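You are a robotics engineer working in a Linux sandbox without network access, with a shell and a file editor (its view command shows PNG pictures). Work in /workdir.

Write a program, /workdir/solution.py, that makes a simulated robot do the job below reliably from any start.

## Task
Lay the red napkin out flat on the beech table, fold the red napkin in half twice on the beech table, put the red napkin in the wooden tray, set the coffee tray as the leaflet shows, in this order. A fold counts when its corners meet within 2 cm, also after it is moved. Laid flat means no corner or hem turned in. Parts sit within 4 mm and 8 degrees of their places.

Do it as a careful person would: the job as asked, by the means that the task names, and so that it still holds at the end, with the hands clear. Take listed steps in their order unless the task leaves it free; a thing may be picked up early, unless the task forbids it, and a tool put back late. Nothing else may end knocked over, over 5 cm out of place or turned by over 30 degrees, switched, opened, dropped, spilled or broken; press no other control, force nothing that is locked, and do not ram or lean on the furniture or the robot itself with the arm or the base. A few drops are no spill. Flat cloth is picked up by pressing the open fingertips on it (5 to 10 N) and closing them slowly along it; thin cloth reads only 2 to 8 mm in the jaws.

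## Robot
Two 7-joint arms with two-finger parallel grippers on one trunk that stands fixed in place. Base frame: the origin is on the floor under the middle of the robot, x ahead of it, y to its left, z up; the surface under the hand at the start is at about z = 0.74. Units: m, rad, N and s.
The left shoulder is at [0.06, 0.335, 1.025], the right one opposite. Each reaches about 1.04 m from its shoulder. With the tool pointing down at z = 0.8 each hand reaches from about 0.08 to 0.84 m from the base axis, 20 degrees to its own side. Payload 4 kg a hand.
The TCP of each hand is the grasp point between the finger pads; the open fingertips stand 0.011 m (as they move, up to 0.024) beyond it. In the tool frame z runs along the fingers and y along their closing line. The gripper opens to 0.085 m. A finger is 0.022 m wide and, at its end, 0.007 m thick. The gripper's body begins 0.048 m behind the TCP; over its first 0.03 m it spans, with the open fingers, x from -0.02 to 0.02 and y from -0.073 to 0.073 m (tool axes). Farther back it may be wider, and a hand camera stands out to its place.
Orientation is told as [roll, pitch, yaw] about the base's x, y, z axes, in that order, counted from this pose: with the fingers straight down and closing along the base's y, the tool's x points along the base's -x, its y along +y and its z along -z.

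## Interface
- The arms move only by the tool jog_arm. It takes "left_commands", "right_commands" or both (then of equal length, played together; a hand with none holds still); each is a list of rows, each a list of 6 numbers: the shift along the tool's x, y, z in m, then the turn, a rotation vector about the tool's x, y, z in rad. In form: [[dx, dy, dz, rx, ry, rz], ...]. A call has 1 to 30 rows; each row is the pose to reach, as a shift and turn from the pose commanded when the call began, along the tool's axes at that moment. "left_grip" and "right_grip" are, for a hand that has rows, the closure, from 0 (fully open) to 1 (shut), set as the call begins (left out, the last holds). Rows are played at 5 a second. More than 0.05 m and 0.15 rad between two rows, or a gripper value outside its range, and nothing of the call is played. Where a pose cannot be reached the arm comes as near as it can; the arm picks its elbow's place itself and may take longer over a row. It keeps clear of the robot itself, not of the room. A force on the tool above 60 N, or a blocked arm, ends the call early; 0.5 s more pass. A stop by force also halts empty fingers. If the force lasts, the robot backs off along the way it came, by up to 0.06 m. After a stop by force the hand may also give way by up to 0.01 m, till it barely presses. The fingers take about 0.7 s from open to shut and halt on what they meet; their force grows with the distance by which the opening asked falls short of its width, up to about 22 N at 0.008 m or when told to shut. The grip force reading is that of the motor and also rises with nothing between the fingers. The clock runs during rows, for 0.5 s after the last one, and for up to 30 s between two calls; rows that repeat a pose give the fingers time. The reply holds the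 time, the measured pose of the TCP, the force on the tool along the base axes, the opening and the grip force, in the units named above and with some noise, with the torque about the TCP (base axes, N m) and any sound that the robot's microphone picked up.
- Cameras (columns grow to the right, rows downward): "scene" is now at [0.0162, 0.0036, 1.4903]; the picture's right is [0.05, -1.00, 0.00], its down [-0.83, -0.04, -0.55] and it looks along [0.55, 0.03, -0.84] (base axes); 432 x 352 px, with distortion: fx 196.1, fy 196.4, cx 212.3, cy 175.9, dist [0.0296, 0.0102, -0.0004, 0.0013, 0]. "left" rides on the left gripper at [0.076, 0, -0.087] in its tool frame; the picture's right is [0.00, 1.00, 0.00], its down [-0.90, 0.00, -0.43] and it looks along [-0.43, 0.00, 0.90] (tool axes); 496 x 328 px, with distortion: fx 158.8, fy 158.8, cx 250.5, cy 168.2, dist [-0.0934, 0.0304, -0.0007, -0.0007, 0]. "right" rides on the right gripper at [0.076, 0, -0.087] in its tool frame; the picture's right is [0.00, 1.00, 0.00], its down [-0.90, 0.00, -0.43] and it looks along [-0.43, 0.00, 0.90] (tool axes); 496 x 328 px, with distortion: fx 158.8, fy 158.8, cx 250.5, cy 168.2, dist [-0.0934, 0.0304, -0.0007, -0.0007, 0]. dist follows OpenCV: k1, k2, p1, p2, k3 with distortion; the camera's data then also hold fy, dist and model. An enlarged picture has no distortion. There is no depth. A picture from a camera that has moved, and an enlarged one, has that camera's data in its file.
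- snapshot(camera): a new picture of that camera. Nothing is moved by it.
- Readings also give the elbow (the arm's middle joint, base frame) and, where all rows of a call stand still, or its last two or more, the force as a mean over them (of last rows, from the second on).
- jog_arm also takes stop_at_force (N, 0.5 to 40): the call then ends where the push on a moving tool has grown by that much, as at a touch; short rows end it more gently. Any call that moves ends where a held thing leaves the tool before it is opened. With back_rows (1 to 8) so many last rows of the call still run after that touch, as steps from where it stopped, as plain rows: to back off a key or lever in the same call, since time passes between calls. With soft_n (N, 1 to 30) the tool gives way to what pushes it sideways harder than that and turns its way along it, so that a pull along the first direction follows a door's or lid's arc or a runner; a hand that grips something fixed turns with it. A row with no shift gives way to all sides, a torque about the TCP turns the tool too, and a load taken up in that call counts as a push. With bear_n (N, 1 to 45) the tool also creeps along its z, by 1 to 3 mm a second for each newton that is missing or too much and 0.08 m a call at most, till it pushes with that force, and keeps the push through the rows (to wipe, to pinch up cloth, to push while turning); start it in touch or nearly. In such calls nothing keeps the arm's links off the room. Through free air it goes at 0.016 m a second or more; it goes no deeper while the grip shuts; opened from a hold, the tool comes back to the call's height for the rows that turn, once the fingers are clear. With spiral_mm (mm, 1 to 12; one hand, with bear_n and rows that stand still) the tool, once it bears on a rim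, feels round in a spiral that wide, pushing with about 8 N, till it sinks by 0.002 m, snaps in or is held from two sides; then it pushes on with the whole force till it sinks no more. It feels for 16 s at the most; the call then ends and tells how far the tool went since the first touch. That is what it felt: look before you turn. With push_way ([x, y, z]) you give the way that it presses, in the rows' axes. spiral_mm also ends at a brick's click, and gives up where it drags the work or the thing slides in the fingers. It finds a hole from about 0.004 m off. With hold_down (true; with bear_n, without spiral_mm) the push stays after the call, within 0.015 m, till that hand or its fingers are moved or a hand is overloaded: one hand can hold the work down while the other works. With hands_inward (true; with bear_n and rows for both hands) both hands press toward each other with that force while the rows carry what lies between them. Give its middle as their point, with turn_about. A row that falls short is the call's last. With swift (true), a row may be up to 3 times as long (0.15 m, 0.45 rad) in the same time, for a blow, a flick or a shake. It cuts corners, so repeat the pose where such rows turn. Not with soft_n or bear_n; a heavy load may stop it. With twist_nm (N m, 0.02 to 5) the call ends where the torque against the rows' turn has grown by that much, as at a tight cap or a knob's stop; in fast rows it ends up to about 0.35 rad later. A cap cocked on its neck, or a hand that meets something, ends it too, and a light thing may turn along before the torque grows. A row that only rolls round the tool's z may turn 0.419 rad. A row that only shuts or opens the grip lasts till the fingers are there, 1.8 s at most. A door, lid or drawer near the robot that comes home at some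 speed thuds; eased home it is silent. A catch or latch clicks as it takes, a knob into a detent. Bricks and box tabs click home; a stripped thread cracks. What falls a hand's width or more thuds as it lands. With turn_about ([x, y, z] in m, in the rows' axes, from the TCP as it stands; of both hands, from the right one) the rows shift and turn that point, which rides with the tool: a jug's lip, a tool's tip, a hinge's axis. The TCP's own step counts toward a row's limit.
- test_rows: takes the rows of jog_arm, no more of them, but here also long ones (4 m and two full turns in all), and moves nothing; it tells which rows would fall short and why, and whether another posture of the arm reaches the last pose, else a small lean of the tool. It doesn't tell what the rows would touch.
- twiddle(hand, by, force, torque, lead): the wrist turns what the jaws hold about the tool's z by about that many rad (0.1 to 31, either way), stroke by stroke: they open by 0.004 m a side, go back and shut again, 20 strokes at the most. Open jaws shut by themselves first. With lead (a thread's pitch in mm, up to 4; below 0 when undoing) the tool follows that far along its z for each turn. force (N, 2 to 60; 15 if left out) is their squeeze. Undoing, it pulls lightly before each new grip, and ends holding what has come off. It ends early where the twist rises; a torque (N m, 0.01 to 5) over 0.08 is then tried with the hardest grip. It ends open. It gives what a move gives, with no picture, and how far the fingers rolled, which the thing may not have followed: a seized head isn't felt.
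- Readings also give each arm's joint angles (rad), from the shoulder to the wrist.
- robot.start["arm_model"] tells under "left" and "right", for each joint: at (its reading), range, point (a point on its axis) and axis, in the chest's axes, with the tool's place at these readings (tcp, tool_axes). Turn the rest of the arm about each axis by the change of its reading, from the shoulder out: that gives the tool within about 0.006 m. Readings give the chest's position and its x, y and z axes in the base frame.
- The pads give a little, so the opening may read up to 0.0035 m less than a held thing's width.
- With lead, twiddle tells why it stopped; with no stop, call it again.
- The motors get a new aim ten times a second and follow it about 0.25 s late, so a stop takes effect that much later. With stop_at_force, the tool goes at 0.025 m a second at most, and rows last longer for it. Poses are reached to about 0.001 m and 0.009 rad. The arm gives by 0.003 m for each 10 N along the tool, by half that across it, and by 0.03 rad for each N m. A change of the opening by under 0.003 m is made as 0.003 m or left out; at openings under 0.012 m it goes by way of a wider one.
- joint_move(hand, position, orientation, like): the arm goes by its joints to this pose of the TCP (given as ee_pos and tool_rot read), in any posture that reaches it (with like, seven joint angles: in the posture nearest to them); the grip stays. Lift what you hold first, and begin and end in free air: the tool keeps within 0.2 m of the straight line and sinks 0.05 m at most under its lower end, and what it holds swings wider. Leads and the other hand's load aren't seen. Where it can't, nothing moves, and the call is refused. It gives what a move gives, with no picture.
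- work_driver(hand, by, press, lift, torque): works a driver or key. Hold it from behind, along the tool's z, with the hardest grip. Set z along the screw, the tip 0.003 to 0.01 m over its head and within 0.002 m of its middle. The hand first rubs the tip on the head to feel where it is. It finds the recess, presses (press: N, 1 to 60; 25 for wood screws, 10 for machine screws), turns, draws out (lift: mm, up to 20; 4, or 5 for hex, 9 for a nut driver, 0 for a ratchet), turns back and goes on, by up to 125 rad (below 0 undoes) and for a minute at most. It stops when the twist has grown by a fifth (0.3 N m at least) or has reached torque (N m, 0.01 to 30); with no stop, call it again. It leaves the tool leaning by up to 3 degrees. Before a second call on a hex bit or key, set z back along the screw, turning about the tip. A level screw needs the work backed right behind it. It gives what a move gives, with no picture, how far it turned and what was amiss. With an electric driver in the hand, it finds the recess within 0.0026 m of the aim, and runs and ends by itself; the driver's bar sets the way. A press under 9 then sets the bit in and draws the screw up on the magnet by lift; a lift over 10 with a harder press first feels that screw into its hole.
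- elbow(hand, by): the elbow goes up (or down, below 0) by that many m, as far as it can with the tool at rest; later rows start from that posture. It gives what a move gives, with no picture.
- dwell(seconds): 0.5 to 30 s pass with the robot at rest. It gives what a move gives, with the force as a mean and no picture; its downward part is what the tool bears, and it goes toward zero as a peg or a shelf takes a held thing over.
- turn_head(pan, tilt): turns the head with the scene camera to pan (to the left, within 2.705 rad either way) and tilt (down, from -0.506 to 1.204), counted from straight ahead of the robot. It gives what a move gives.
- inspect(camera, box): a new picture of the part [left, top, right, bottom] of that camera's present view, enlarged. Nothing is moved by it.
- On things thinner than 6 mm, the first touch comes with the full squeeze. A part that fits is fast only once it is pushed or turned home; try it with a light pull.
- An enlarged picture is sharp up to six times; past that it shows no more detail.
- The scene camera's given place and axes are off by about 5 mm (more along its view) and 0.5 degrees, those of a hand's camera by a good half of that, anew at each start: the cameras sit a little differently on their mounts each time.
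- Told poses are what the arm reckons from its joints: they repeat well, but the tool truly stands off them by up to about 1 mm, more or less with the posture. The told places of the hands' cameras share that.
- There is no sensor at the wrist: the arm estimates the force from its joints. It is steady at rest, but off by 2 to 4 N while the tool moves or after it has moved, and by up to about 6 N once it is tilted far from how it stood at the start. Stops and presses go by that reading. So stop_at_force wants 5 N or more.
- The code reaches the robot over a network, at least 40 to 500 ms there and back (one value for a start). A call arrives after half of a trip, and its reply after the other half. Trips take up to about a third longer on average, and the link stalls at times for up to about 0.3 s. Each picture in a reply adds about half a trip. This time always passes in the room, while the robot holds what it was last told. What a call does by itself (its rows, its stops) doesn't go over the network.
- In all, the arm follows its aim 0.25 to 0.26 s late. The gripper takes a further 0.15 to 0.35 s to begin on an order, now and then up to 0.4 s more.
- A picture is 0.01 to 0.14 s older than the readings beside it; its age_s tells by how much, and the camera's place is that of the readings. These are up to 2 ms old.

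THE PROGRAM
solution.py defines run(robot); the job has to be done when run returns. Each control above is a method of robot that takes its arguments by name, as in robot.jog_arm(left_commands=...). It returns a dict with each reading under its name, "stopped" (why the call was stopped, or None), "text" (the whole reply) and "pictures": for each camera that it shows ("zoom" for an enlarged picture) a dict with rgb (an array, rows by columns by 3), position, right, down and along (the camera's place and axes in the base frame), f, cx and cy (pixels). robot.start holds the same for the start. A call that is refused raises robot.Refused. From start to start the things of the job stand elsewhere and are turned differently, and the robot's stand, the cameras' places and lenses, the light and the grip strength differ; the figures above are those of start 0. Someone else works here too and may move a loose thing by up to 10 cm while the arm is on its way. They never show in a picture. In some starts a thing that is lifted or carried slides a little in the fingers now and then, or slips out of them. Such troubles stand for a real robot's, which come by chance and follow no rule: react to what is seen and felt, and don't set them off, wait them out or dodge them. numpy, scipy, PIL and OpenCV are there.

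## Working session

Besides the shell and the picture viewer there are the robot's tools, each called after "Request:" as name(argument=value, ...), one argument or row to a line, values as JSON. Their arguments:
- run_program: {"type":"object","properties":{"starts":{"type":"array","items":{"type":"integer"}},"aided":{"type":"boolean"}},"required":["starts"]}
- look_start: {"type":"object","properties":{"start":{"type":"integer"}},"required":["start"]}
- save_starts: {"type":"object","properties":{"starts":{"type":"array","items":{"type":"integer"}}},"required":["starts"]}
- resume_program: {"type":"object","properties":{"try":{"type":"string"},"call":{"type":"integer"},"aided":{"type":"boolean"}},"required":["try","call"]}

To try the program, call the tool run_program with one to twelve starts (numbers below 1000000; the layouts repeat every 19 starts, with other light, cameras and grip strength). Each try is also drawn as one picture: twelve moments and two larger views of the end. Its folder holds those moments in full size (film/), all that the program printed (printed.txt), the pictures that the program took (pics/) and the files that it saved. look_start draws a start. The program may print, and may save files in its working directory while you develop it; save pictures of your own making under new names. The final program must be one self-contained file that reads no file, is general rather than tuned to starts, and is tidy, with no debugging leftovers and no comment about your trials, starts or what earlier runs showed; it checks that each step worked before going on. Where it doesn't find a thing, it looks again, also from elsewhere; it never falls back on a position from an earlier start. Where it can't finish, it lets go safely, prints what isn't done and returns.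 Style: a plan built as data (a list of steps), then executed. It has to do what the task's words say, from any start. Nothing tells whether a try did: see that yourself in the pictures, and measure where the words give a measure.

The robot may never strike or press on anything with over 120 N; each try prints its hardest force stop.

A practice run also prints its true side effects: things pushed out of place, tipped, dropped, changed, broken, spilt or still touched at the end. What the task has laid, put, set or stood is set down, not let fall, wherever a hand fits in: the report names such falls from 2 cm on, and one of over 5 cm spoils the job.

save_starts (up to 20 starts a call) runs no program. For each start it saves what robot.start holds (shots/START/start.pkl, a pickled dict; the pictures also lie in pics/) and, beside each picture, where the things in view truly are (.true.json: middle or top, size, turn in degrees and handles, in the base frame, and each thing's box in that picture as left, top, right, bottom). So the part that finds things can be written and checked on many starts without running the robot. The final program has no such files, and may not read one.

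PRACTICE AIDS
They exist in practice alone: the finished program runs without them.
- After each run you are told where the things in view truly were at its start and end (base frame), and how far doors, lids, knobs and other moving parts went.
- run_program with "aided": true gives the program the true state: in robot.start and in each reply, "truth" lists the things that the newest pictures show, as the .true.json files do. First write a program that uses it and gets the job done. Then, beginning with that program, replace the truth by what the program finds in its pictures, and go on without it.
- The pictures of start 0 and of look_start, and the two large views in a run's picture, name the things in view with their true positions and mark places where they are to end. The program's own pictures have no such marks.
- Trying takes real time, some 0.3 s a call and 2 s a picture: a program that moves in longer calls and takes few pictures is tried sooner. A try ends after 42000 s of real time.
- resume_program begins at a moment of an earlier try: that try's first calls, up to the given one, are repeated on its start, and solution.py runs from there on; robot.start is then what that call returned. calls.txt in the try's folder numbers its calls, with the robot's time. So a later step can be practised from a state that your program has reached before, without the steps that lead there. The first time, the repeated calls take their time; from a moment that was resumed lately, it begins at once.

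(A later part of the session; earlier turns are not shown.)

```bash
cd /workdir; cat src/30_clothvis.py src/35_job.py
```

```text
# ---------------------------------------------------------------- seeing the napkin

NAPKIN = 0.295
CHECK_PERIOD = 0.03425
STRIPE_WIDTH = 0.0145
FIRST_STRIPE = (0.006, 0.020)   # from a hem to the middle of its first red stripe: two hems of each kind


def stripes(distance, first):
    off = np.abs(wrap(distance - first, CHECK_PERIOD))
    return np.clip((STRIPE_WIDTH / 2 - off) / 0.004 + 0.5, 0, 1)


def gingham(across, along):
    """Redness of the check pattern where these two stripe profiles cross."""
    return (0.17 * np.add.outer(across, along) + 0.34 * np.outer(across, along)).astype(np.float32)


def cloth_tones(view):
    """The redness that shows the checks, and the tint that tells wood from cloth."""
    return (1 - np.exp(-view.red)).astype(np.float32), np.clip(view.yellow - 0.2 * view.red, -0.4, 0.8).astype(np.float32)


class Corner:
    """A true corner of the napkin, lying open on the table."""

    def __init__(self, xy, legs, kinds, score, index):
        self.xy, self.legs, self.score, self.index = xy, legs, score, index
        self.parity = sum(kinds) % 2    # neighbouring corners differ in this


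class Cloth:
    """The napkin's outline in a top view, with the hems and corners that its pattern confirms."""

    def __init__(self, view, allowed):
        self.view = view
        usable = view.seen & allowed
        self.redness, tint = cloth_tones(view)
        wood = (tint > np.percentile(tint[usable], 90) - 0.13) & usable
        wood_tint, wood_red = np.median(tint[wood]), np.median(view.red[wood])
        bright = view.rgb[..., 0] > 0.3 * np.median(view.rgb[..., 0][wood])
        checks = (view.red > wood_red + 0.4) & (tint < wood_tint - 0.1) & bright & usable
        whites = ndimage.maximum_filter(checks, 25) & (view.red < wood_red) & bright
        white_tint = np.percentile(tint[whites], 25) if whites.any() else -1.0
        paler = np.clip(0.55 * (wood_tint - white_tint), 0.05, 0.125)
        mask = (tint < wood_tint - paler) & (view.red > wood_red - 0.55) & bright & usable
        mask = ndimage.binary_opening(mask | checks, np.ones((3, 3)))
        labels, count = ndimage.label(mask)
        votes = np.bincount(labels[checks], minlength=count + 1)
        votes[0] = 0
        self.found = votes.max() * view.step ** 2 > 4e-5
        if not self.found:
            return
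        self.mask = ndimage.binary_fill_holes(labels == votes.argmax())
        self.area = self.mask.sum() * view.step ** 2
        self.middle = view.xy[self.mask].mean(axis=0)
        self._trace_outline(usable)
        self.hem = self._hem_scores() > 0.72
        self.corners = self._find_corners()

    def _trace_outline(self, usable):
        """Outline points 1 mm apart, counterclockwise, with their inward normals."""
        contours = cv2.findContours(self.mask.astype(np.uint8), cv2.RETR_EXTERNAL, cv2.CHAIN_APPROX_NONE)[0]
        points = self.view.place(max(contours, key=len)[:, 0])
        points = ndimage.gaussian_filter1d(points, 1.0, axis=0, mode="wrap")
        if cv2.contourArea(points.astype(np.float32), True) < 0:
            points = points[::-1]
        points = np.vstack([points, points[:1]])
        run = np.concatenate([[0], np.cumsum(length(np.diff(points, axis=0)))])
        even = np.arange(0, run[-1], 0.001)
        self.outline = np.stack([np.interp(even, run, points[:, k]) for k in (0, 1)], axis=1)
        tangent = ndimage.gaussian_filter1d(self.outline, 6, axis=0, order=1, mode="wrap")
        self.normal = turned(tangent / length(tangent)[:, None], np.pi / 2)
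        self.cut = self.view.at(ndimage.binary_erosion(usable, iterations=3), self.outline) < 0.5

    def _hem_scores(self):
        """For each outline point, how well the pattern beside it fits a hem rather than a fold."""
        depth, along = np.arange(2, 31) * 0.001, np.arange(-18, 19) * 0.001
        strip = self.view.at(self.redness, self.outline[:, None] + self.normal[:, None] * depth[:, None])
        strip = np.pad(strip, ((18, 18), (0, 0)), mode="wrap")
        scores = [cv2.matchTemplate(strip, gingham(stripes(along, phase), stripes(depth, first)),
                                    cv2.TM_CCOEFF_NORMED)[:, 0]
                  for first in FIRST_STRIPE for phase in np.arange(16) * CHECK_PERIOD / 16]
        return np.where(self.cut, 0, np.max(scores, axis=0))

    def _find_corners(self):
        outline, count = self.outline, len(self.outline)
        ahead, behind = np.roll(outline, -15, axis=0) - outline, np.roll(outline, 15, axis=0) - outline
        angle = (np.arctan2(behind[:, 1], behind[:, 0]) - np.arctan2(ahead[:, 1], ahead[:, 0])) % (2 * np.pi)
        sharpest = (angle == ndimage.minimum_filter1d(angle, 21, mode="wrap")) & (angle < 2.2) & ~self.cut
        depth = np.arange(2, 36) * 0.001
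        corners = []
        for index in np.flatnonzero(sharpest):
            legs = []
            for sense in (1, -1):
                points = outline[(index + sense * np.arange(4, 28)) % count]
                axis = np.linalg.svd(points - points.mean(axis=0), full_matrices=False)[2][0]
                legs.append((points.mean(axis=0), axis * np.sign(axis @ (points[-1] - points[0]))))
            (a, u), (b, v) = legs
            if abs(u @ v) > 0.55:
                continue
            xy = a + u * np.linalg.solve(np.column_stack([u, -v]), b - a)[0]
            if length(xy - outline[index]) > 0.006:
                continue
            patch = self.view.at(self.redness, xy + depth[:, None, None] * u + depth[None, :, None] * v)
            score, kinds = max(
                (correlation(patch, gingham(stripes(depth, FIRST_STRIPE[i]), stripes(depth, FIRST_STRIPE[j]))), (i, j))
                for i in (0, 1) for j in (0, 1))
            if score > 0.72:
                corners.append(Corner(xy, (u, v), kinds, score, index))
        return corners

    def hem_runs(self):
        """Stretches of the outline that are one hem, as (first index, number of points)."""
        count = len(self.outline)
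        hem = ndimage.minimum_filter1d(ndimage.maximum_filter1d(self.hem, 25, mode="wrap"), 25, mode="wrap")
        for corner in self.corners:
            hem[(corner.index + np.arange(-30, 31)) % count] = True
        bend = np.sum(np.roll(self.normal, 9, axis=0) * np.roll(self.normal, -9, axis=0), axis=1)
        for corner in self.corners:
            bend[(corner.index + np.arange(-22, 23)) % count] = 1
        hem &= bend > 0.8
        hem[[corner.index for corner in self.corners]] = False
        starts = np.flatnonzero(hem & ~np.roll(hem, 1))
        return [(int(first), int(np.argmin(np.roll(hem, -first)))) for first in starts]

    def weave_at(self, xy):
        """The heading of the checks about these places, to within a quarter turn."""
        down, right = np.gradient(cv2.GaussianBlur(self.redness, (0, 0), 1.5))
        slope = down + 1j * right
        votes = slope ** 4 / (np.abs(slope) ** 2 + 1e-9) * ndimage.binary_erosion(self.mask, iterations=4)
        real, imaginary = (self.view.at(cv2.GaussianBlur(part, (0, 0), 12), xy) for part in (votes.real, votes.imag))
        return np.arctan2(imaginary, real) / 4

    def quadrangle(self):
        """The outline's four outermost points: far left, near left, near right and far right."""
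        yaw = wrap(np.radians(cv2.minAreaRect((1000 * self.outline).astype(np.float32))[2]), np.pi / 2)
        return self.outline[np.argmax(self.outline @ unit(yaw + np.pi / 4 + np.pi / 2 * np.arange(4)), axis=0)]

    def frame(self):
        """Where the lines through the outline's four sides meet: the corners, as they would be if none were turned in."""
        ends = np.roll(self.quadrangle(), -1, axis=0)
        lines = []
        for first, last in zip(self.quadrangle(), ends):
            along, aside = turned(self.outline - first, -heading(last - first)).T
            on_side = (np.abs(along / length(last - first) - 0.5) < 0.42) & (np.abs(aside) < 0.04)
            if on_side.sum() < 10:
                return self.quadrangle()
            vx, vy, x, y = cv2.fitLine((1000 * self.outline[on_side]).astype(np.float32), cv2.DIST_L1, 0, 0.01, 0.01).ravel()
            lines.append((-vy, vx, (vx * y - vy * x) / 1000))
        pairs = np.stack([lines, np.roll(lines, 1, axis=0)], axis=1).astype(float)
        return np.array([np.linalg.lstsq(pair[:, :2], pair[:, 2], rcond=None)[0] for pair in pairs])

    def sides(self):
        """The lengths of the frame's left, near, right and far sides."""
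        corners = self.frame()
        return length(np.roll(corners, -1, axis=0) - corners)

    def bulge(self):
        """How far the outline strays from the frame."""
        polygon = (1000 * self.frame()).astype(np.float32)
        return max(abs(cv2.pointPolygonTest(polygon, point, True)) for point in (1000 * self.outline[::4]).tolist()) / 1000

    def blunted(self):
        """By how much the outline falls short of each corner of the frame."""
        corners = self.frame()
        outward = corners - corners.mean(axis=0)
        outward /= length(outward)[:, None]
        return np.sum(corners * outward, axis=1) - (self.outline @ outward.T).max(axis=0)

    def edge_towards(self, xy, way):
        """Where a line from this place in this direction leaves the cloth."""
        ahead, aside = turned(self.outline - xy, -heading(way)).T
        return xy + way * ahead[np.abs(aside) < max(0.01, 2 * np.abs(aside).min())].max()

    def shift_to(self, view, xy):
        """How far the part about this place lies elsewhere in another top view, and how alike the two are."""
        patch = xy - np.moveaxis(np.mgrid[-40:41, -40:41], 0, -1) * view.step
        likeness = sum(weight * cv2.matchTemplate(theirs, self.view.at(ours, patch), cv2.TM_CCOEFF_NORMED)
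                       for weight, ours, theirs in zip((0.3, 0.7), cloth_tones(self.view), cloth_tones(view)))
        shifts = view.xy[40:-40, 40:-40] - xy
        best = np.unravel_index(np.argmax(likeness - 2 * (length(shifts) > CHECK_PERIOD / 2)), likeness.shape)
        return shifts[best], float(likeness[best])

    def first_stripe(self, edge, inward, depth):
        """How far in from this point the red stripes begin, to within a period, going by the checks at this depth."""
        steps = np.linspace(-CHECK_PERIOD, CHECK_PERIOD, 64, endpoint=False)
        patch = edge + (depth + steps)[:, None, None] * inward + 0.5 * steps[:, None] * turned(inward, np.pi / 2)
        wave = self.view.at(self.redness, patch).mean(axis=1) @ np.exp(2j * np.pi * (depth + steps) / CHECK_PERIOD)
        return float(np.angle(wave)) * CHECK_PERIOD / (2 * np.pi)

    def corner_stripes(self, number):
        """How far from this corner of the frame the red stripes begin, along each of its two sides."""
        corner, after, _, before = np.roll(self.frame(), -number, axis=0)
        legs = direction(after - corner), direction(before - corner)
        return np.array([self.first_stripe(corner + 0.04 * across, along, 0.04) for along, across in (legs, legs[::-1])])


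# ---------------------------------------------------------------- getting ready, and the wooden tray

PARKED = {"left": pose((0.42, 0.40), 1.03, np.pi / 2), "right": pose((0.42, -0.42), 1.03, -np.pi / 2)}
RIM_MIDDLE = 0.1165      # from the wooden tray's centre
STRIP_WIDTH = 0.50       # the free strip wanted for spreading the napkin


def way_to_park(hand, tool):
    """Up first, and apart from the other hand before turning."""
    lifted = pose(tool[:2], max(tool[2], 0.90), tool[5])
    return [lifted, pose(0.65 * tool[:2] + 0.35 * PARKED[hand][:2], max(tool[2], 0.96), tool[5]), PARKED[hand]]


class Job:
    """The robot and what it knows of the table."""

    def __init__(self, robot):
        self.rig = Rig(robot)
        self.room = None
        self.tray_shift = np.zeros(2)    # how far the robot itself has slid the wooden tray
        self.misses = 0                  # pinches in a row that did not get the napkin
        self.top_stripes = None          # where the stripes begin at the corner that the folds bring to the top
        self.chance = np.random.default_rng(0)
        self.parts = {}
        self.parts_set = []

    def park(self, hands=HANDS):
        """Raise these hands and take them to the sides, out of the scene camera's view and of each other's way."""
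        rig = self.rig
        for _ in range(3):
            away = [hand for hand in hands if length(rig.aim[hand][:3] - PARKED[hand][:3]) > 0.03]
            if away:
                rig.dash({hand: way_to_park(hand, rig.aim[hand]) for hand in away})
            astray = [hand for hand in away if rig.wound_up(hand) or length(rig.aim[hand] - PARKED[hand]) > 0.1]
            if all([rig.repose(hand, shifted(PARKED[hand], 0.02)) for hand in astray]):
                return

    def strip_middle(self):
        """The y at which the napkin is laid out."""
        right, left = self.room.free_sides()
        return float(np.clip(0.0, right + 0.21, max(left - 0.21, right + 0.21)))


def survey(job):
    """Bring the arms into their usual posture and find the things on the table."""
    rig = job.rig
    for hand in HANDS:
        if rig.wound_up(hand) or rig.reply[hand + "_joint angles"][6] < 0.9:
            rig.repose(hand, pose((0.45, 0.27 * SIDE[hand]), 1.05, 0.0))
    rig.level_head()
    rig.dash({"left": pose((0.42, 0.40), 1.08, np.pi / 2), "right": pose((0.42, -0.45), 1.08, -np.pi / 2)})
    for hand in HANDS:
        rig.gauge_by_fingers(hand)
    scene = rig.snapshot("scene")
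    job.room = room = Room(scene)
    from_afar = room.things["wooden tray"]
    near = look_at_wooden_tray(job)
    offset = near.centre - from_afar.centre
    if length(offset) < 0.035:
        room.things["wooden tray"] = from_afar
        room.shift(offset)
        rig.camera_error["scene"][:3] = scene.axes @ at_height(offset, 0.0)
    room.things["wooden tray"] = near


def look_at_wooden_tray(job):
    for height in (1.06, 1.11):
        job.rig.dash({"left": pose(job.room.things["wooden tray"].centre + (0, 0.06), height, np.pi / 2)})
        if job.room.find_again("wooden tray", job.rig.snapshot("left")):
            return job.room.things["wooden tray"]
    raise StepFailed("the wooden tray is not to be seen")


def slide_wooden_tray(job, shift):
    """Take the tray by the middle of its left rim and slide it, till it has been slid by this much in all."""
    rig, room = job.rig, job.room
    for _ in range(6):
        tray = room.things["wooden tray"]
        if length(shift - job.tray_shift) < 0.012:
            return
        outward = np.pi / 2 + wrap(tray.yaw, np.pi / 2)
        grip = pose(tray.centre + RIM_MIDDLE * unit(outward), 0.780, outward + np.pi / 2)
        rig.dash({"left": shifted(grip, 0.25)}, {"left": 0.045})
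        if not room.find_again("wooden tray", rig.snapshot("left")):
            look_at_wooden_tray(job)
        if length(room.things["wooden tray"].centre - tray.centre) > 0.012:
            continue
        rig.move({"left": shifted(grip, 0.03)}, rest=1)
        if rig.move({"left": grip}, speed=0.025, stop_at_force=8):
            rig.stay(["left"], gap=0.0)
            if 0.002 < rig.gap("left") < 0.02:
                rig.move({"left": shifted(grip, xy=shift - job.tray_shift)}, speed=0.15, rest=1)
                way = rig.aim["left"][:2] - grip[:2]
                job.tray_shift += way
                room.things["wooden tray"] = Box(tray.centre + way, tray.yaw, tray.size)
            rig.stay(["left"], gap=0.04)
        rig.move({"left": shifted(rig.aim["left"], 0.08)}, go_on=True)
        look_at_wooden_tray(job)
    raise StepFailed("the wooden tray would not slide")


def make_room(job):
    """Slide the wooden tray aside, as far as spreading the napkin needs."""
    room = job.room
    right, left = room.free_sides()
    way = min(STRIP_WIDTH - (left - right), room.left - 0.01 - room.things["wooden tray"].corners()[:, 1].max())
    if way > 0.03:
        slide_wooden_tray(job, job.tray_shift + (0, way))


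def return_wooden_tray(job):
    slide_wooden_tray(job, np.zeros(2))
```

```bash
cd /workdir; cat src/40_handling.py src/42_flatten.py
```

```text
# ---------------------------------------------------------------- handling the napkin

SHUT_TIP = fingertip(0.0)
TRAY_FLOOR_Z = 0.745
HELD_GAP = 0.001         # the jaws read less than this when they are empty
RIDGE_INSET = 0.016      # from a hem to a pinch whose ridge runs away from that hem
RIDGE_OFFSET = 0.0255    # from a hem to a pinch whose ridge runs along that hem

# Discs that cover a hand seen from above: how far ahead of the TCP, how far aside, and the radius.
HAND_DISCS = np.array([(0, 0, 0.055), (-0.075, 0, 0.035), (0, 0.05, 0.022), (0, -0.05, 0.022)])


class Pinch:
    """A place to take the napkin by, and the heading of the ridge that the jaws raise there."""

    def __init__(self, spot, ridge, opening, lean=(0.0, 0.0)):
        self.spot, self.ridge, self.opening, self.lean = spot, ridge, opening, lean

    def tool(self, hand, height):
        """The pose with the open fingertips this high over the place."""
        z = TABLE_Z + height + fingertip(self.opening) - SHUT_TIP
        return within_reach(hand, fingertips_at(self.spot, z, self.ridge, self.lean))


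def fingertips_at(xy, z, yaw, lean=(0.0, 0.0)):
    """The pose that brings the shut fingertips here, with the hand leaning over by this vector of angles."""
    ahead, aside = turned(lean, -yaw)
    tool = pose(xy, z, yaw, ahead, -aside)
    tool[:3] -= SHUT_TIP * axes_of(tool)[:, 2]
    return tool


def within_reach(hand, tool):
    """The pose, leaned about its fingertips if the arm's reach asks for it."""
    leaned = leaned_into_reach(hand, tool)
    leaned[:3] += SHUT_TIP * (axes_of(tool)[:, 2] - axes_of(leaned)[:, 2])
    leaned[2] += 0.011 * abs(leaned[4] - tool[4])
    return leaned


def hand_discs(tool):
    return tool[:2] + turned(HAND_DISCS[:, :2], tool[5])


def awkwardness(room, hand, tool):
    """How ill a pose near the table suits an arm, and how near it comes to the leaflet."""
    x, y = hand_discs(tool).T
    return (3 * (not yaw_allowed(hand, tool)) + 60 * beyond_reach(hand, tool) + abs(tool[4])
            + 60 * max((x + HAND_DISCS[:, 2] - room.back(y)).max() - 0.015, 0))


def crowding(first, second):
    """By how much the two hands or their wrists would overlap."""
    radii = HAND_DISCS[:, 2]
    overlap = radii[:, None] + radii - length(hand_discs(first)[:, None] - hand_discs(second))
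    return max(overlap.max(), 0.125 - length(wrist_of(first) - wrist_of(second)), 0)


def level_corners(low, high):
    return at_height([low, high, (low[0], high[1]), (high[0], low[1])], TABLE_Z)


def see_cloth(job, picture, low, high, in_tray=False):
    """What a picture shows of the napkin, either on the bare table or inside the wooden tray."""
    room, view = job.room, TopView(picture, low, high, z=(TRAY_FLOOR_Z if in_tray else TABLE_Z) + 0.002)
    if in_tray:
        return Cloth(view, room.things["wooden tray"].outside_by(view.xy) < -0.008)
    allowed = room.on_table(view.xy, 0.002) & (room.clearance(view.xy) > 0.004)
    return Cloth(view, allowed & (view.xy[..., 0] < room.back(view.xy[..., 1]) - 0.006))


def look_into_tray(job):
    tray = look_at_wooden_tray(job)
    picture = job.rig.enlarge("left", at_height(tray.corners(), TRAY_FLOOR_Z))
    return see_cloth(job, picture, tray.centre - 0.2, tray.centre + 0.2, in_tray=True)


def look_at_napkin(job):
    """The napkin as it lies between the trays, else anywhere on the table, else in the wooden tray."""
    room = job.room
    job.park()
    right, left = room.free_sides()
    for margin in (0.02, 0.3):
        low = (room.front - 0.01, right - margin)
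        high = (max(room.back(right), room.back(left)), left + margin)
        cloth = see_cloth(job, job.rig.enlarge("scene", level_corners(low, high)), low, high)
        if cloth.found and cloth.area > 0.005:
            return cloth
    cloth = look_into_tray(job)
    if not cloth.found:
        raise StepFailed("the napkin is not to be seen")
    return cloth


def follow(job, waypoints, **options):
    """Lead the hands through these sets of poses, also if the cloth leaves one of them on the way."""
    return job.rig.move({hand: [tools[hand] for tools in waypoints] for hand in waypoints[0]}, go_on=True, **options)


def holding(job, hands):
    return [hand for hand in hands if job.rig.gap(hand) > HELD_GAP]


def approach(job, cloth, pinches):
    """Hover over the pinches and correct them by the hands' own cameras. Tells whether the napkin is still there."""
    rig = job.rig
    hover = {hand: pinch.tool(hand, 0.105) for hand, pinch in pinches.items()}
    rig.dash({hand: [pose(0.7 * rig.aim[hand][:2] + 0.3 * tool[:2], 0.97, tool[5]), shifted(tool, 0.03), tool]
              for hand, tool in hover.items()}, {hand: pinch.opening for hand, pinch in pinches.items()})
    for hand, pinch in pinches.items():
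        if length(rig.aim[hand][:3] - hover[hand][:3]) > 0.01:
            return False
        shift, likeness = cloth.shift_to(TopView(rig.snapshot(hand), pinch.spot - 0.07, pinch.spot + 0.07), pinch.spot)
        if likeness > 0.52:
            pinch.spot = pinch.spot + shift
        elif job.misses < 2:
            return False
    return True


def slack_for(pinches):
    """How far each hand goes toward the other before closing, so that the jaws need not stretch the cloth."""
    if len(pinches) == 1:
        return dict.fromkeys(pinches, np.zeros(2))
    line = direction(pinches["left"].spot - pinches["right"].spot)
    return {hand: -SIDE[hand] * line * pinch.opening / 2 * abs(line @ unit(pinch.ridge + np.pi / 2))
            for hand, pinch in pinches.items()}


def press_and_close(job, pinches, force):
    rig, slack = job.rig, slack_for(pinches)
    rig.move({hand: pinch.tool(hand, 0.005) for hand, pinch in pinches.items()}, speed=0.14)
    rig.move({hand: [rig.aim[hand]] * 3 + [shifted(rig.aim[hand], xy=slack[hand])] for hand in pinches},
             speed=0.04, bear_n=force)
    rig.stay(pinches, gap=0.0, rows=4, bear_n=force)


def take(job, cloth, pinches, force=7):
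    """Pinch the napkin at these places. Tells whether every hand holds it; if not, none is left on it."""
    if approach(job, cloth, pinches):
        press_and_close(job, pinches, force)
        if len(holding(job, pinches)) == len(pinches):
            job.misses = 0
            return True
        let_go(job, {hand: pinch.opening for hand, pinch in pinches.items()},
               {hand: -slack for hand, slack in slack_for(pinches).items()})
    job.misses += 1
    return False


def let_go(job, openings, sweeps):
    """Open the fingers while they rest on the cloth and sweep it, which smooths the pinched ridge out again."""
    rig = job.rig
    rig.stay(openings, rows=2, bear_n=4)
    rig.move({hand: shifted(rig.aim[hand], xy=sweeps[hand]) for hand in openings}, openings,
             speed=0.04, rest=2, go_on=True, bear_n=4)
    rig.move({hand: shifted(rig.aim[hand], 0.06) for hand in openings}, speed=0.15, go_on=True)


# ---------------------------------------------------------------- laying the napkin flat

HANG_Z = 1.075           # of the fingertips, with the napkin hanging clear of the table
TUCK = 0.010             # an outline that falls this far short of a corner has that corner turned in
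SPREADS = 30


class Hold(Pinch):
    """A pinch on the outline, with the way from there into the cloth, the hems it lies on and the corner it is."""

    def __init__(self, spot, ridge, opening, inward, worth, hems=(), corner=None):
        super().__init__(spot, ridge, opening)
        self.inward, self.worth, self.hems, self.corner = direction(inward), worth, set(hems) - {-1}, corner

    def with_yaw(self, yaw):
        hold = copy.copy(self)
        hold.ridge = yaw
        return hold


def corner_holds(corner, wider, hems=()):
    return [Hold(corner.xy + RIDGE_INSET * along + (RIDGE_OFFSET + wider / 2) * across, heading(along), 0.04 + wider,
                 along + across, 2 * corner.score - 0.7, hems, corner) for along, across in (corner.legs, corner.legs[::-1])]


def holds_on(job, cloth):
    """The places at which the napkin can be taken. Each miss makes the jaws open wider."""
    room, outline, normal, count = job.room, cloth.outline, cloth.normal, len(cloth.outline)
    wider = 0.008 * min(job.misses, 2)
    hem_at = np.full(count, -1)
    for number, (first, size) in enumerate(cloth.hem_runs()):
        hem_at[(first + np.arange(size)) % count] = number if size > 30 else -1
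    holds = [hold for corner in cloth.corners
             for hold in corner_holds(corner, wider, hem_at[[corner.index - 5, (corner.index + 5) % count]])]
    inward = np.roll(outline, 22, axis=0) + np.roll(outline, -22, axis=0) - 2 * outline
    sharpness = np.sum(inward * normal, axis=1) / 0.044
    tips = (sharpness == ndimage.maximum_filter1d(sharpness, 25, mode="wrap")) & (sharpness > 0.4)
    inward = inward * (sharpness > 0)[:, None] + 0.01 * normal
    spots = outline + 0.025 * inward / length(inward)[:, None]
    weave = cloth.weave_at(spots)
    for i in np.flatnonzero((tips | (np.arange(count) % 14 == 0)) & ~cloth.cut):
        if any(length(corner.xy - outline[i]) < 0.04 for corner in cloth.corners):
            continue
        if hem_at[i] >= 0 and sharpness[i] < 0.2:
            holds.append(Hold(outline[i] + RIDGE_INSET * normal[i], heading(normal[i]), 0.05 + wider, normal[i], 0.45,
                              [hem_at[i]]))
        else:
            holds += [Hold(spots[i], weave[i] + quarter, 0.05 + wider, inward[i], 0.7 * sharpness[i] * tips[i])
                      for quarter in (0, np.pi / 2)]

    def free(hold):
        fingers = hold.spot + np.outer((1, -1), unit(hold.ridge + np.pi / 2)) * (hold.opening / 2 + 0.004)
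        off_rim = np.abs(room.things["wooden tray"].outside_by(fingers) + 0.005).min() > 0.02
        return (room.on_table(fingers, 0.008).all() and room.clearance(fingers, but="wooden tray").min() > 0.02
                and off_rim and cloth.view.at(cloth.mask, hold.spot) > 0.5)

    return [hold for hold in holds if free(hold)]


def neighbouring_corners(first, second):
    return bool(first.corner and second.corner and first.corner.parity != second.corner.parity
                and min(first.corner.score, second.corner.score) > 0.77 and length(first.spot - second.spot) < 0.30)


def promise(first, second, last_hem):
    """How well the napkin is likely to open when it hangs from these two holds."""
    line = first.spot - second.spot
    span, worth = length(line), first.worth + second.worth
    if span < 0.15:
        return -np.inf
    worth += sum(0.4 * abs(unit(hold.ridge) @ line) / span for hold in (first, second) if hold.corner)
    if last_hem is not None and max(abs(hold.spot[0] - last_hem) for hold in (first, second)) < 0.065:
        worth -= 3
    if neighbouring_corners(first, second):
        return worth + 3
    if first.hems & second.hems:
        return worth + 0.2 + 7 * span
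    return worth - 8 * max(span - 0.24, 0) - 2 * bool(first.corner and second.corner)


class Spread:
    """One go at spreading the napkin: lift it, pull it taut between the hands, and draw it over the table.

    The hands lay it forward (way 1) or backward (way -1), whichever leaves the held hem leading, unless it is
    to be turned over.
    """

    def __init__(self, job, holds, turn_over=False):
        self.job, self.y, self.turn_over = job, job.strip_middle(), turn_over
        room = job.room
        far = min(room.back(self.y + 0.17), room.back(self.y - 0.17))
        self.turn, self.way, self.span, self.widest, self.by_hem = 0.0, 1, 0.0, 0.0, False
        if len(holds) == 2:
            left, right = holds["left"], holds["right"]
            line = left.spot - right.spot
            self.turn = wrap(np.pi / 2 - heading(line))
            self.span = length(line) - sum(length(slack) for slack in slack_for(holds).values())
            self.widest = min(0.35, 2 * min(abs(side - self.y) for side in room.free_sides()) - 0.13)
            self.by_hem = neighbouring_corners(left, right) or bool(left.hems & right.hems)
            if self.by_hem and not turn_over and turned(left.inward + right.inward, self.turn)[0] > 0:
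                self.way = -1
            if neighbouring_corners(left, right):
                self.widest = NAPKIN - sum(RIDGE_INSET if abs(unit(hold.ridge) @ direction(line)) > 0.707
                                           else RIDGE_OFFSET + hold.opening / 2 for hold in (left, right))
        self.end = min(far - 0.09, room.front + 0.29) if self.way > 0 else room.front + 0.07
        self.start = room.front + 0.03 if self.way > 0 else min(self.end + 0.33, far - 0.015)
        choices = [self._wrist_choices(hand, hold) for hand, hold in holds.items()]
        self.cost, best = min(((self._cost(choice), choice) for choice in itertools.product(*choices)),
                              key=lambda option: option[0])
        self.holds = {hand: hold for hand, (_, hold, _) in zip(holds, best)}
        self.last_yaws = {hand: yaw for hand, (_, _, yaw) in zip(holds, best)}

    def _wrist_choices(self, hand, hold):
        """The best ways to turn a wrist: what each costs, the hold with its yaw, and the yaw at the end."""
        room, choices = self.job.room, []
        middle = middle_yaw(hand, hold.spot)
        nearest = middle + wrap(hold.ridge - middle, np.pi)
        for yaw in (nearest, nearest - np.sign(nearest - middle) * np.pi):
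            first = awkwardness(room, hand, hold.with_yaw(yaw).tool(hand, 0.0))
            below = np.floor((yaw + self.turn) / (np.pi / 2))
            for last_yaw in np.pi / 2 * (below + np.arange(*((0, 2) if self.span else (-1, 3)))):
                last = fingertips_at((self.end, self.y + SIDE[hand] * self.span / 2), TABLE_Z, last_yaw)
                twist = abs(last_yaw - yaw - self.turn) * (1.5 if self.by_hem else 0.25)
                trailing = self.way * turned(hold.inward, last_yaw - yaw)[0] * (-1 if self.turn_over else 1)
                cost = first + awkwardness(room, hand, within_reach(hand, last)) + twist + 0.8 * max(trailing, 0)
                choices.append((cost + 0.02 * abs(SIDE[hand] * yaw - 1.6), hold.with_yaw(yaw), last_yaw))
        return choices

    def _cost(self, choice):
        cost = sum(part[0] for part in choice)
        if len(choice) == 1:
            return cost
        holds = {hand: hold for hand, (_, hold, _) in zip(HANDS, choice)}
        slack = slack_for(holds)
        down = [shifted(hold.tool(hand, 0.0), xy=slack[hand]) for hand, hold in holds.items()]
        pairs = [down, [shifted(tool, xy=0.2 * (PARKED[hand][:2] - tool[:2])) for hand, tool in zip(HANDS, down)],
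                 [pose((0, SIDE[hand] * self.span / 2), 1, yaw) for hand, (_, _, yaw) in zip(HANDS, choice)]]
        return (cost + 100 * max(crowding(*pair) for pair in pairs) + 4 * max(abs(self.turn) - 1.65, 0)
                + 0.08 * abs(self.turn) + 0.3 * (self.way < 0))

    def _poses(self, hands, middle, z, span, part=1.0):
        """The hands about this middle, with this part of their turn done."""
        line = unit(np.pi / 2 - (1 - part) * self.turn)
        yaws = {hand: (1 - part) * self.holds[hand].ridge + part * self.last_yaws[hand] for hand in hands}
        return {hand: within_reach(hand, fingertips_at(middle + SIDE[hand] * line * span / 2, z, yaws[hand]))
                for hand in hands}

    def _tips(self, hands):
        rig = self.job.rig
        tips = np.array([(rig.aim[hand][:3] + SHUT_TIP * axes_of(rig.aim[hand])[:, 2])[:2] for hand in hands])
        return tips.mean(axis=0), length(tips[0] - tips[-1])

    def run(self, cloth):
        """Tells whether all the hands held the napkin to the end."""
        job, rig = self.job, self.job.rig
        if not take(job, cloth, self.holds):
            return False
        hands = list(self.holds)
        taken, span = self._tips(hands)
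        above = np.array([self.start, self.y])
        follow(job, [self._poses(hands, taken + part * (above - taken), z, span, part)
                     for part, z in ((0, 0.80), (0.25, 0.90), (0.5, 0.98), (0.75, 1.04), (1, HANG_Z))])
        if len(holding(job, hands)) == 2 and self.widest > span + 0.004:
            taut = not rig.move(self._poses(hands, above, HANG_Z, self.widest), stop_at_force=5)
            span = self._tips(hands)[1] - 0.01 * taut
        held = holding(job, hands)
        if len(held) == 1 < len(hands):
            job.park(set(hands) - set(held))
            span = 0.0
        if held:
            self._lay(held, span)
        return held == hands

    def _lay(self, hands, span):
        """Lay the napkin down behind the hands: drawn over the table's front edge, or lowered toward the robot."""
        front, start, end, way = self.job.room.front, self.start, self.end, self.way
        if way > 0:
            path = [(front - 0.025, 1.035), (front - 0.025, 0.915), (front + 0.11, 0.80)]
        else:
            path = [(start + part * (end - start), z) for part, z in ((0, 1.035), (0.2, 0.985), (0.5, 0.90), (0.8, 0.815))]
        path += [(end + 0.008 * way, 0.772), (end, TABLE_Z + 0.004)]
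        follow(self.job, [self._poses(hands, np.array([x, self.y]), z, span) for x, z in path], speed=0.18)
        sweeps = {}
        for hand in hands:
            outward, across = np.array([way, SIDE[hand] * (span > 0)]), unit(self.last_yaws[hand] + np.pi / 2)
            sweeps[hand] = outward * (0.015, 0.004) + across * (across @ outward) * self.holds[hand].opening / 2
        let_go(self.job, {hand: self.holds[hand].opening + 0.004 for hand in hands}, sweeps)


def plan_spread(job, cloth, last_hem, one_handed):
    """The most promising way to lift the napkin that also suits the arms."""
    holds = holds_on(job, cloth)
    if not holds:
        raise StepFailed("no part of the napkin lies free")
    for hold in holds:
        hold.worth += job.chance.normal(0, 0.06 + 0.15 * job.misses)
    pairs = [(promise(*pair, last_hem), pair) for pair in itertools.combinations(holds, 2) if not one_handed]
    best, best_value = None, -1.0
    for value, pair in sorted(pairs, key=lambda option: -option[0])[:80]:
        for left, right in (pair, pair[::-1]):
            if value > best_value and left.spot[1] > right.spot[1] - 0.06:
                spread = Spread(job, {"left": left, "right": right})
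                if value - spread.cost > best_value and spread.cost < 2:
                    best, best_value = spread, value - spread.cost
    if best:
        return best
    singles = sorted(holds, key=lambda hold: -hold.worth - 4 * length(hold.spot - cloth.middle))[:6]
    spreads = [(hold, Spread(job, {hand: hold})) for hold in singles for hand in HANDS]
    return min(spreads, key=lambda option: option[1].cost + 0.1 * singles.index(option[0]))[1]


def plan_turning_over(job, cloth):
    """A lay that turns the napkin over, so that its most blunted corner comes to lie near, with the tuck on top."""
    frame = cloth.frame()
    legs = [[direction(frame[(k + step) % 4] - frame[k]) for step in (1, -1)] for k in range(4)]
    holds = [corner_holds(Corner(frame[k], legs[k], (k, 0), 1.0, 0), 0.0) for k in range(4)]
    spreads = [Spread(job, {"left": left, "right": right}, turn_over=True)
               for k in range(4) if np.argmax(cloth.blunted()) not in (k, (k + 1) % 4)
               for left, right in itertools.product(holds[k], holds[(k + 1) % 4]) if left.spot[1] > right.spot[1] - 0.06]
    return min(spreads, key=lambda spread: spread.cost)


def stroke_corners(job, cloth, pairs, stretch):
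    """Run the shut fingertips out over these pairs of corners, which turns them back out, and then pull them apart."""
    rig, frame = job.rig, cloth.frame()
    for pair in pairs:
        corners = dict(zip(HANDS, frame[list(pair)]))
        outward = {hand: direction(corner - frame.mean(axis=0)) for hand, corner in corners.items()}
        ends = {hand: Pinch(corners[hand] - 0.014 * outward[hand], SIDE[hand] * np.pi / 2, 0.0) for hand in HANDS}
        if not approach(job, cloth, ends):
            job.misses += 1
            return
        job.misses = 0
        first, last = ({hand: shifted(end.tool(hand, 0.004), xy=-back * outward[hand]) for hand, end in ends.items()}
                       for back in (0.041, 0.0))
        follow(job, [{hand: shifted(tool, 0.025) for hand, tool in first.items()}])
        follow(job, [first, last], speed=0.06)
        if stretch:
            pull = np.clip((NAPKIN * np.sqrt(2) - length(corners["left"] - corners["right"])) / 2, 0, 0.015) + 0.004
            rig.move({hand: [last[hand]] * 3 + [shifted(last[hand], xy=pull * outward[hand])] for hand in HANDS},
                     speed=0.04, rest=1, bear_n=5)
        rig.move({hand: shifted(rig.aim[hand], 0.08) for hand in HANDS}, speed=0.15)


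def is_whole_square(cloth, slack):
    """Whether the outline is the whole napkin, with no hem turned in."""
    return (cloth.area > (0.965 - 3 * slack) * NAPKIN ** 2 and cloth.sides().min() > 0.282 - slack
            and cloth.bulge() < 0.012 + slack / 2 and cloth.hem.mean() > 0.8 - 2 * slack)


def flatten(job):
    """Spread the napkin again and again, each time by the best places that show, and smooth it, till it lies flat."""
    areas, last_hem, smoothed, eased = [], None, 0, 0.0
    for _ in range(SPREADS):
        cloth = look_at_napkin(job)
        if smoothed and is_whole_square(cloth, eased) and cloth.blunted().max() < TUCK:
            return
        if smoothed < 2 and is_whole_square(cloth, 0.012 if smoothed else 0.03):
            stroke_corners(job, cloth, [(0, 2), (1, 3)], stretch=True)
            smoothed, eased = smoothed + 1, min(eased + 0.002, 0.008)
            continue
        if smoothed and is_whole_square(cloth, 0.02) and cloth.blunted().max() > TUCK:
            spread = plan_turning_over(job, cloth)
        else:
            areas += [cloth.area] * (not job.misses)
            stuck = len(areas) > 3 and max(areas[-3:]) < 0.58 * NAPKIN ** 2
            spread = plan_spread(job, cloth, last_hem, one_handed=stuck or job.misses > 3)
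        if len(spread.holds) == 1:
            areas.clear()
        if spread.run(cloth):
            last_hem = spread.end if spread.by_hem else None
            if spread.turn_over:
                stroke_corners(job, look_at_napkin(job), [(1, 2)], stretch=False)
        smoothed = 0
    raise StepFailed("the napkin would not lie flat")
```

```bash
cd /workdir; cat src/45_fold.py
```

```text
# ---------------------------------------------------------------- folding the napkin and putting it away

FORWARD = np.array([1.0, 0.0])
SCOOP_OPENING = 0.054
SCOOP_DEPTH = 0.046      # from an edge to the fingertips, once they have scooped it up
TRIES = 4

# The fingertips' way in the second fold: how far past the crease as a part of their first distance from it, the
# height, and how far the hand leans ahead.
FOLD_ARC = [(-1.0, 0.775, 0.0), (-0.75, 0.812, 0.0), (-0.4, 0.832, 0.1), (0.0, 0.838, 0.25), (0.4, 0.828, 0.45),
            (0.8, 0.79, 0.65), (1.0, 0.758, 0.85)]
PAGE_DEPTH = 0.103       # from the hem to where the turned half lies smooth while the jaws still hold it


def is_rectangle(cloth, size, slack):
    """Whether the outline is a rectangle of this depth and width."""
    return cloth.found and np.abs(cloth.sides() - np.tile(size, 2)).max() < slack and cloth.bulge() < slack


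def shortfall(stripes_now, stripes_before):
    """How far the top layer's hem lies inside the outline, going by how far its stripes have moved in."""
    return wrap(stripes_now - stripes_before - 0.01, CHECK_PERIOD) + 0.01


def corners_meet(job, cloth, where):
    """Whether the napkin lies folded in four, with the top layer reaching the outline's corner nearest to this place."""
    if not is_rectangle(cloth, (NAPKIN / 2, NAPKIN / 2), 0.014):
        return False
    return length(shortfall(cloth.corner_stripes(np.argmin(length(cloth.frame() - where))), job.top_stripes)) < 0.015


def side_middles(cloth):
    """The middles of a rectangular outline's left and right edges, and the direction from the right one to the left."""
    frame = cloth.frame()
    left, right = frame[:2].mean(axis=0), frame[2:].mean(axis=0)
    line = direction(left - right)
    return cloth.edge_towards(left, line), cloth.edge_towards(right, -line), line


def views_of(job, size):
    """The napkin as it shows at each try at taking it, for as long as it is a rectangle of this size."""
    for _ in range(TRIES):
        cloth = look_at_napkin(job)
        if not is_rectangle(cloth, size, 0.025):
            raise StepFailed("the napkin has lost its shape")
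        yield cloth
    raise StepFailed("the napkin could not be picked up")


def fold_once(job):
    """Lift the napkin by the middles of its side hems, so that it hangs folded, and draw it onto the table."""
    rig, front, y = job.rig, job.room.front, job.strip_middle()
    for cloth in views_of(job, (NAPKIN, NAPKIN)):
        left, right, line = side_middles(cloth)
        pinches = {hand: Pinch(edge - SIDE[hand] * RIDGE_INSET * line, heading(line) - np.pi * (hand == "right"),
                               0.042 + 0.004 * job.misses) for hand, edge in zip(HANDS, (left, right))}
        if take(job, cloth, pinches):
            break
    job.top_stripes = cloth.corner_stripes(3)
    span = length(pinches["left"].spot - pinches["right"].spot)
    crease = min(0.29, min(job.room.back(y + 0.15), job.room.back(y - 0.15)) - front - 0.11)
    path = [{hand: fingertips_at(pinch.spot, 0.92, pinch.ridge) for hand, pinch in pinches.items()}]
    path += [{hand: fingertips_at((front + x, y + SIDE[hand] * span / 2), z, SIDE[hand] * np.pi / 2, 0.5 * FORWARD)
              for hand in HANDS} for x, z in ((-0.03, 0.92), (-0.03, 0.81), (0.06, 0.77), (crease, 0.751))]
    follow(job, path, speed=0.15, rest=1)
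    rig.stay(HANDS, gap=0.02, rows=2)
    follow(job, [{hand: shifted(rig.aim[hand], up, ahead * FORWARD) for hand in HANDS}
                 for ahead, up in ((0.03, 0.0), (0.045, 0.07))], speed=0.1)
    if not is_rectangle(look_at_napkin(job), (NAPKIN / 2, NAPKIN), 0.011):
        raise StepFailed("the first fold is not true")


def scoop(job, cloth, edge, outward, yaw):
    """Take all layers at this point of an edge. Returns where the fingertips hold them, or None.

    One finger holds the layers down while the other, on the table, pushes them all up against it.
    """
    rig = job.rig
    pinch = Pinch(edge - (SCOOP_DEPTH - SCOOP_OPENING / 2) * outward, yaw, SCOOP_OPENING, 0.05 * outward)
    if approach(job, cloth, {"left": pinch}):
        rig.move({"left": pinch.tool("left", 0.005)}, speed=0.12)
        rig.stay(["left"], rows=5, bear_n=8)
        for gap in SCOOP_OPENING * np.array([2, 1, 0]) / 3:
            rig.move({"left": shifted(rig.aim["left"], xy=-SCOOP_OPENING / 6 * outward)}, {"left": gap}, speed=0.02, bear_n=8)
        if holding(job, ["left"]):
            job.misses = 0
            return pinch.spot - SCOOP_OPENING / 2 * outward
        let_go(job, {"left": SCOOP_OPENING}, {"left": SCOOP_OPENING / 2 * outward})
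    job.misses += 1
    return None


def lead_left(job, tools, **options):
    follow(job, [{"left": within_reach("left", tool)} for tool in tools], **options)


def iron(job, edge, outward, yaw, floor):
    """Run the shut fingertips out to this edge, just over the folded napkin, to take out the ridge left by the jaws."""
    first, last = (fingertips_at(edge - inset * outward, floor + 0.008, yaw) for inset in (0.062, 0.014))
    job.rig.dash({"left": shifted(first, 0.05)}, {"left": 0.0})
    lead_left(job, [first, last], speed=0.08, rest=1)
    lead_left(job, [shifted(last, 0.08)], speed=0.15)


def draw_page_home(job, crease, line, first_stripe):
    """Watch the turned half's stripes from above, and draw it on till its hem will come to lie on the hem below."""
    rig = job.rig
    rig.dash({"right": pose(crease - 0.016 * line, 1.03, heading(line) - np.pi)}, {"right": FULL_GAP})
    low, high = crease - (0.13, 0.06), crease + (0.13, 0.22)
    for _ in range(3):
        cloth = see_cloth(job, rig.enlarge("right", level_corners(low, high)), low, high)
        if not cloth.found:
            break
        edge = crease + line * np.percentile((cloth.outline - crease) @ line, 95)
        short = shortfall(cloth.first_stripe(edge, -line, PAGE_DEPTH), first_stripe)
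        if short < 0.003:
            break
        rig.move({"left": shifted(rig.aim["left"], xy=short * line)}, speed=0.05, rest=1, go_on=True)
    job.park(["right"])


def fold_again(job):
    """Scoop up the folded strip's right end, and turn it over onto the left end like a page."""
    rig = job.rig
    for cloth in views_of(job, (NAPKIN / 2, NAPKIN)):
        left, right, line = side_middles(cloth)
        yaw = heading(line) + np.pi / 2
        tips = scoop(job, cloth, right, -line, yaw)
        if tips is not None:
            break
    radius = length(left - right) / 2 - SCOOP_DEPTH
    crease = tips + radius * line
    lead_left(job, [fingertips_at(crease + part * radius * line, z, yaw, lean * line) for part, z, lean in FOLD_ARC],
              speed=0.12, rest=1)
    draw_page_home(job, crease, line, cloth.first_stripe(right, line, PAGE_DEPTH))
    lean = FOLD_ARC[-1][2]
    for gap in (0.025, 0.05):
        rig.move({"left": shifted(rig.aim["left"], 0.0125 * np.sin(lean), -0.0125 * np.cos(lean) * line)}, {"left": gap},
                 speed=0.03, go_on=True)
    rig.move({"left": shifted(rig.aim["left"], 0.003, 0.04 * line)}, speed=0.06, go_on=True)
    rig.move({"left": shifted(rig.aim["left"], 0.08, 0.01 * line)}, speed=0.15, go_on=True)
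    hem, nearer = crease + (radius + SCOOP_DEPTH) * line, turned(line, np.pi / 2)
    for aside in (0.0, 0.055):
        iron(job, hem + aside * nearer, line, yaw, TABLE_Z)
    if not corners_meet(job, look_at_napkin(job), hem + NAPKIN / 4 * nearer):
        raise StepFailed("the second fold is not true")


def put_away(job):
    """Scoop the folded napkin up by the left end of its far crease, and tow it over the rim into the wooden tray."""
    rig, tray = job.rig, look_at_wooden_tray(job)
    for cloth in views_of(job, (NAPKIN / 2, NAPKIN / 2)):
        line = side_middles(cloth)[2]
        forward = turned(line, -np.pi / 2)
        tips = scoop(job, cloth, cloth.edge_towards(cloth.frame()[0] - 0.024 * line, forward), forward, heading(line))
        if tips is not None:
            break
    straight = heading(tray.centre - tips)
    travel = straight + np.clip(wrap(tray.yaw + np.pi / 4 - straight, np.pi / 2), -0.3, 0.3)
    end, yaw = tray.centre + 0.055 * unit(travel + 0.15), travel + np.pi / 4
    path = [fingertips_at(tips + 0.02 * (line + forward), 0.78, heading(line) + 0.2)]
    path += [fingertips_at(end - back * unit(travel), z, yaw)
             for back, z in ((0.2, 0.79), (0.1, 0.79), (0.04, 0.775), (0.0, TRAY_FLOOR_Z + 0.011))]
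    lead_left(job, path, speed=0.1, spin=0.5, rest=1)
    outward = unit(yaw - np.pi / 2)
    for gap in (0.016, 0.032, 0.048):
        rig.move({"left": shifted(rig.aim["left"], xy=0.008 * outward)}, {"left": gap}, speed=0.025, go_on=True)
    rig.move({"left": shifted(rig.aim["left"], 0.06)}, speed=0.12, go_on=True)
    iron(job, end + SCOOP_DEPTH * outward, outward, yaw, TRAY_FLOOR_Z)
    if not corners_meet(job, look_into_tray(job), end - 0.1 * outward + 0.024 * unit(yaw)):
        raise StepFailed("the napkin does not lie folded in the wooden tray")
```

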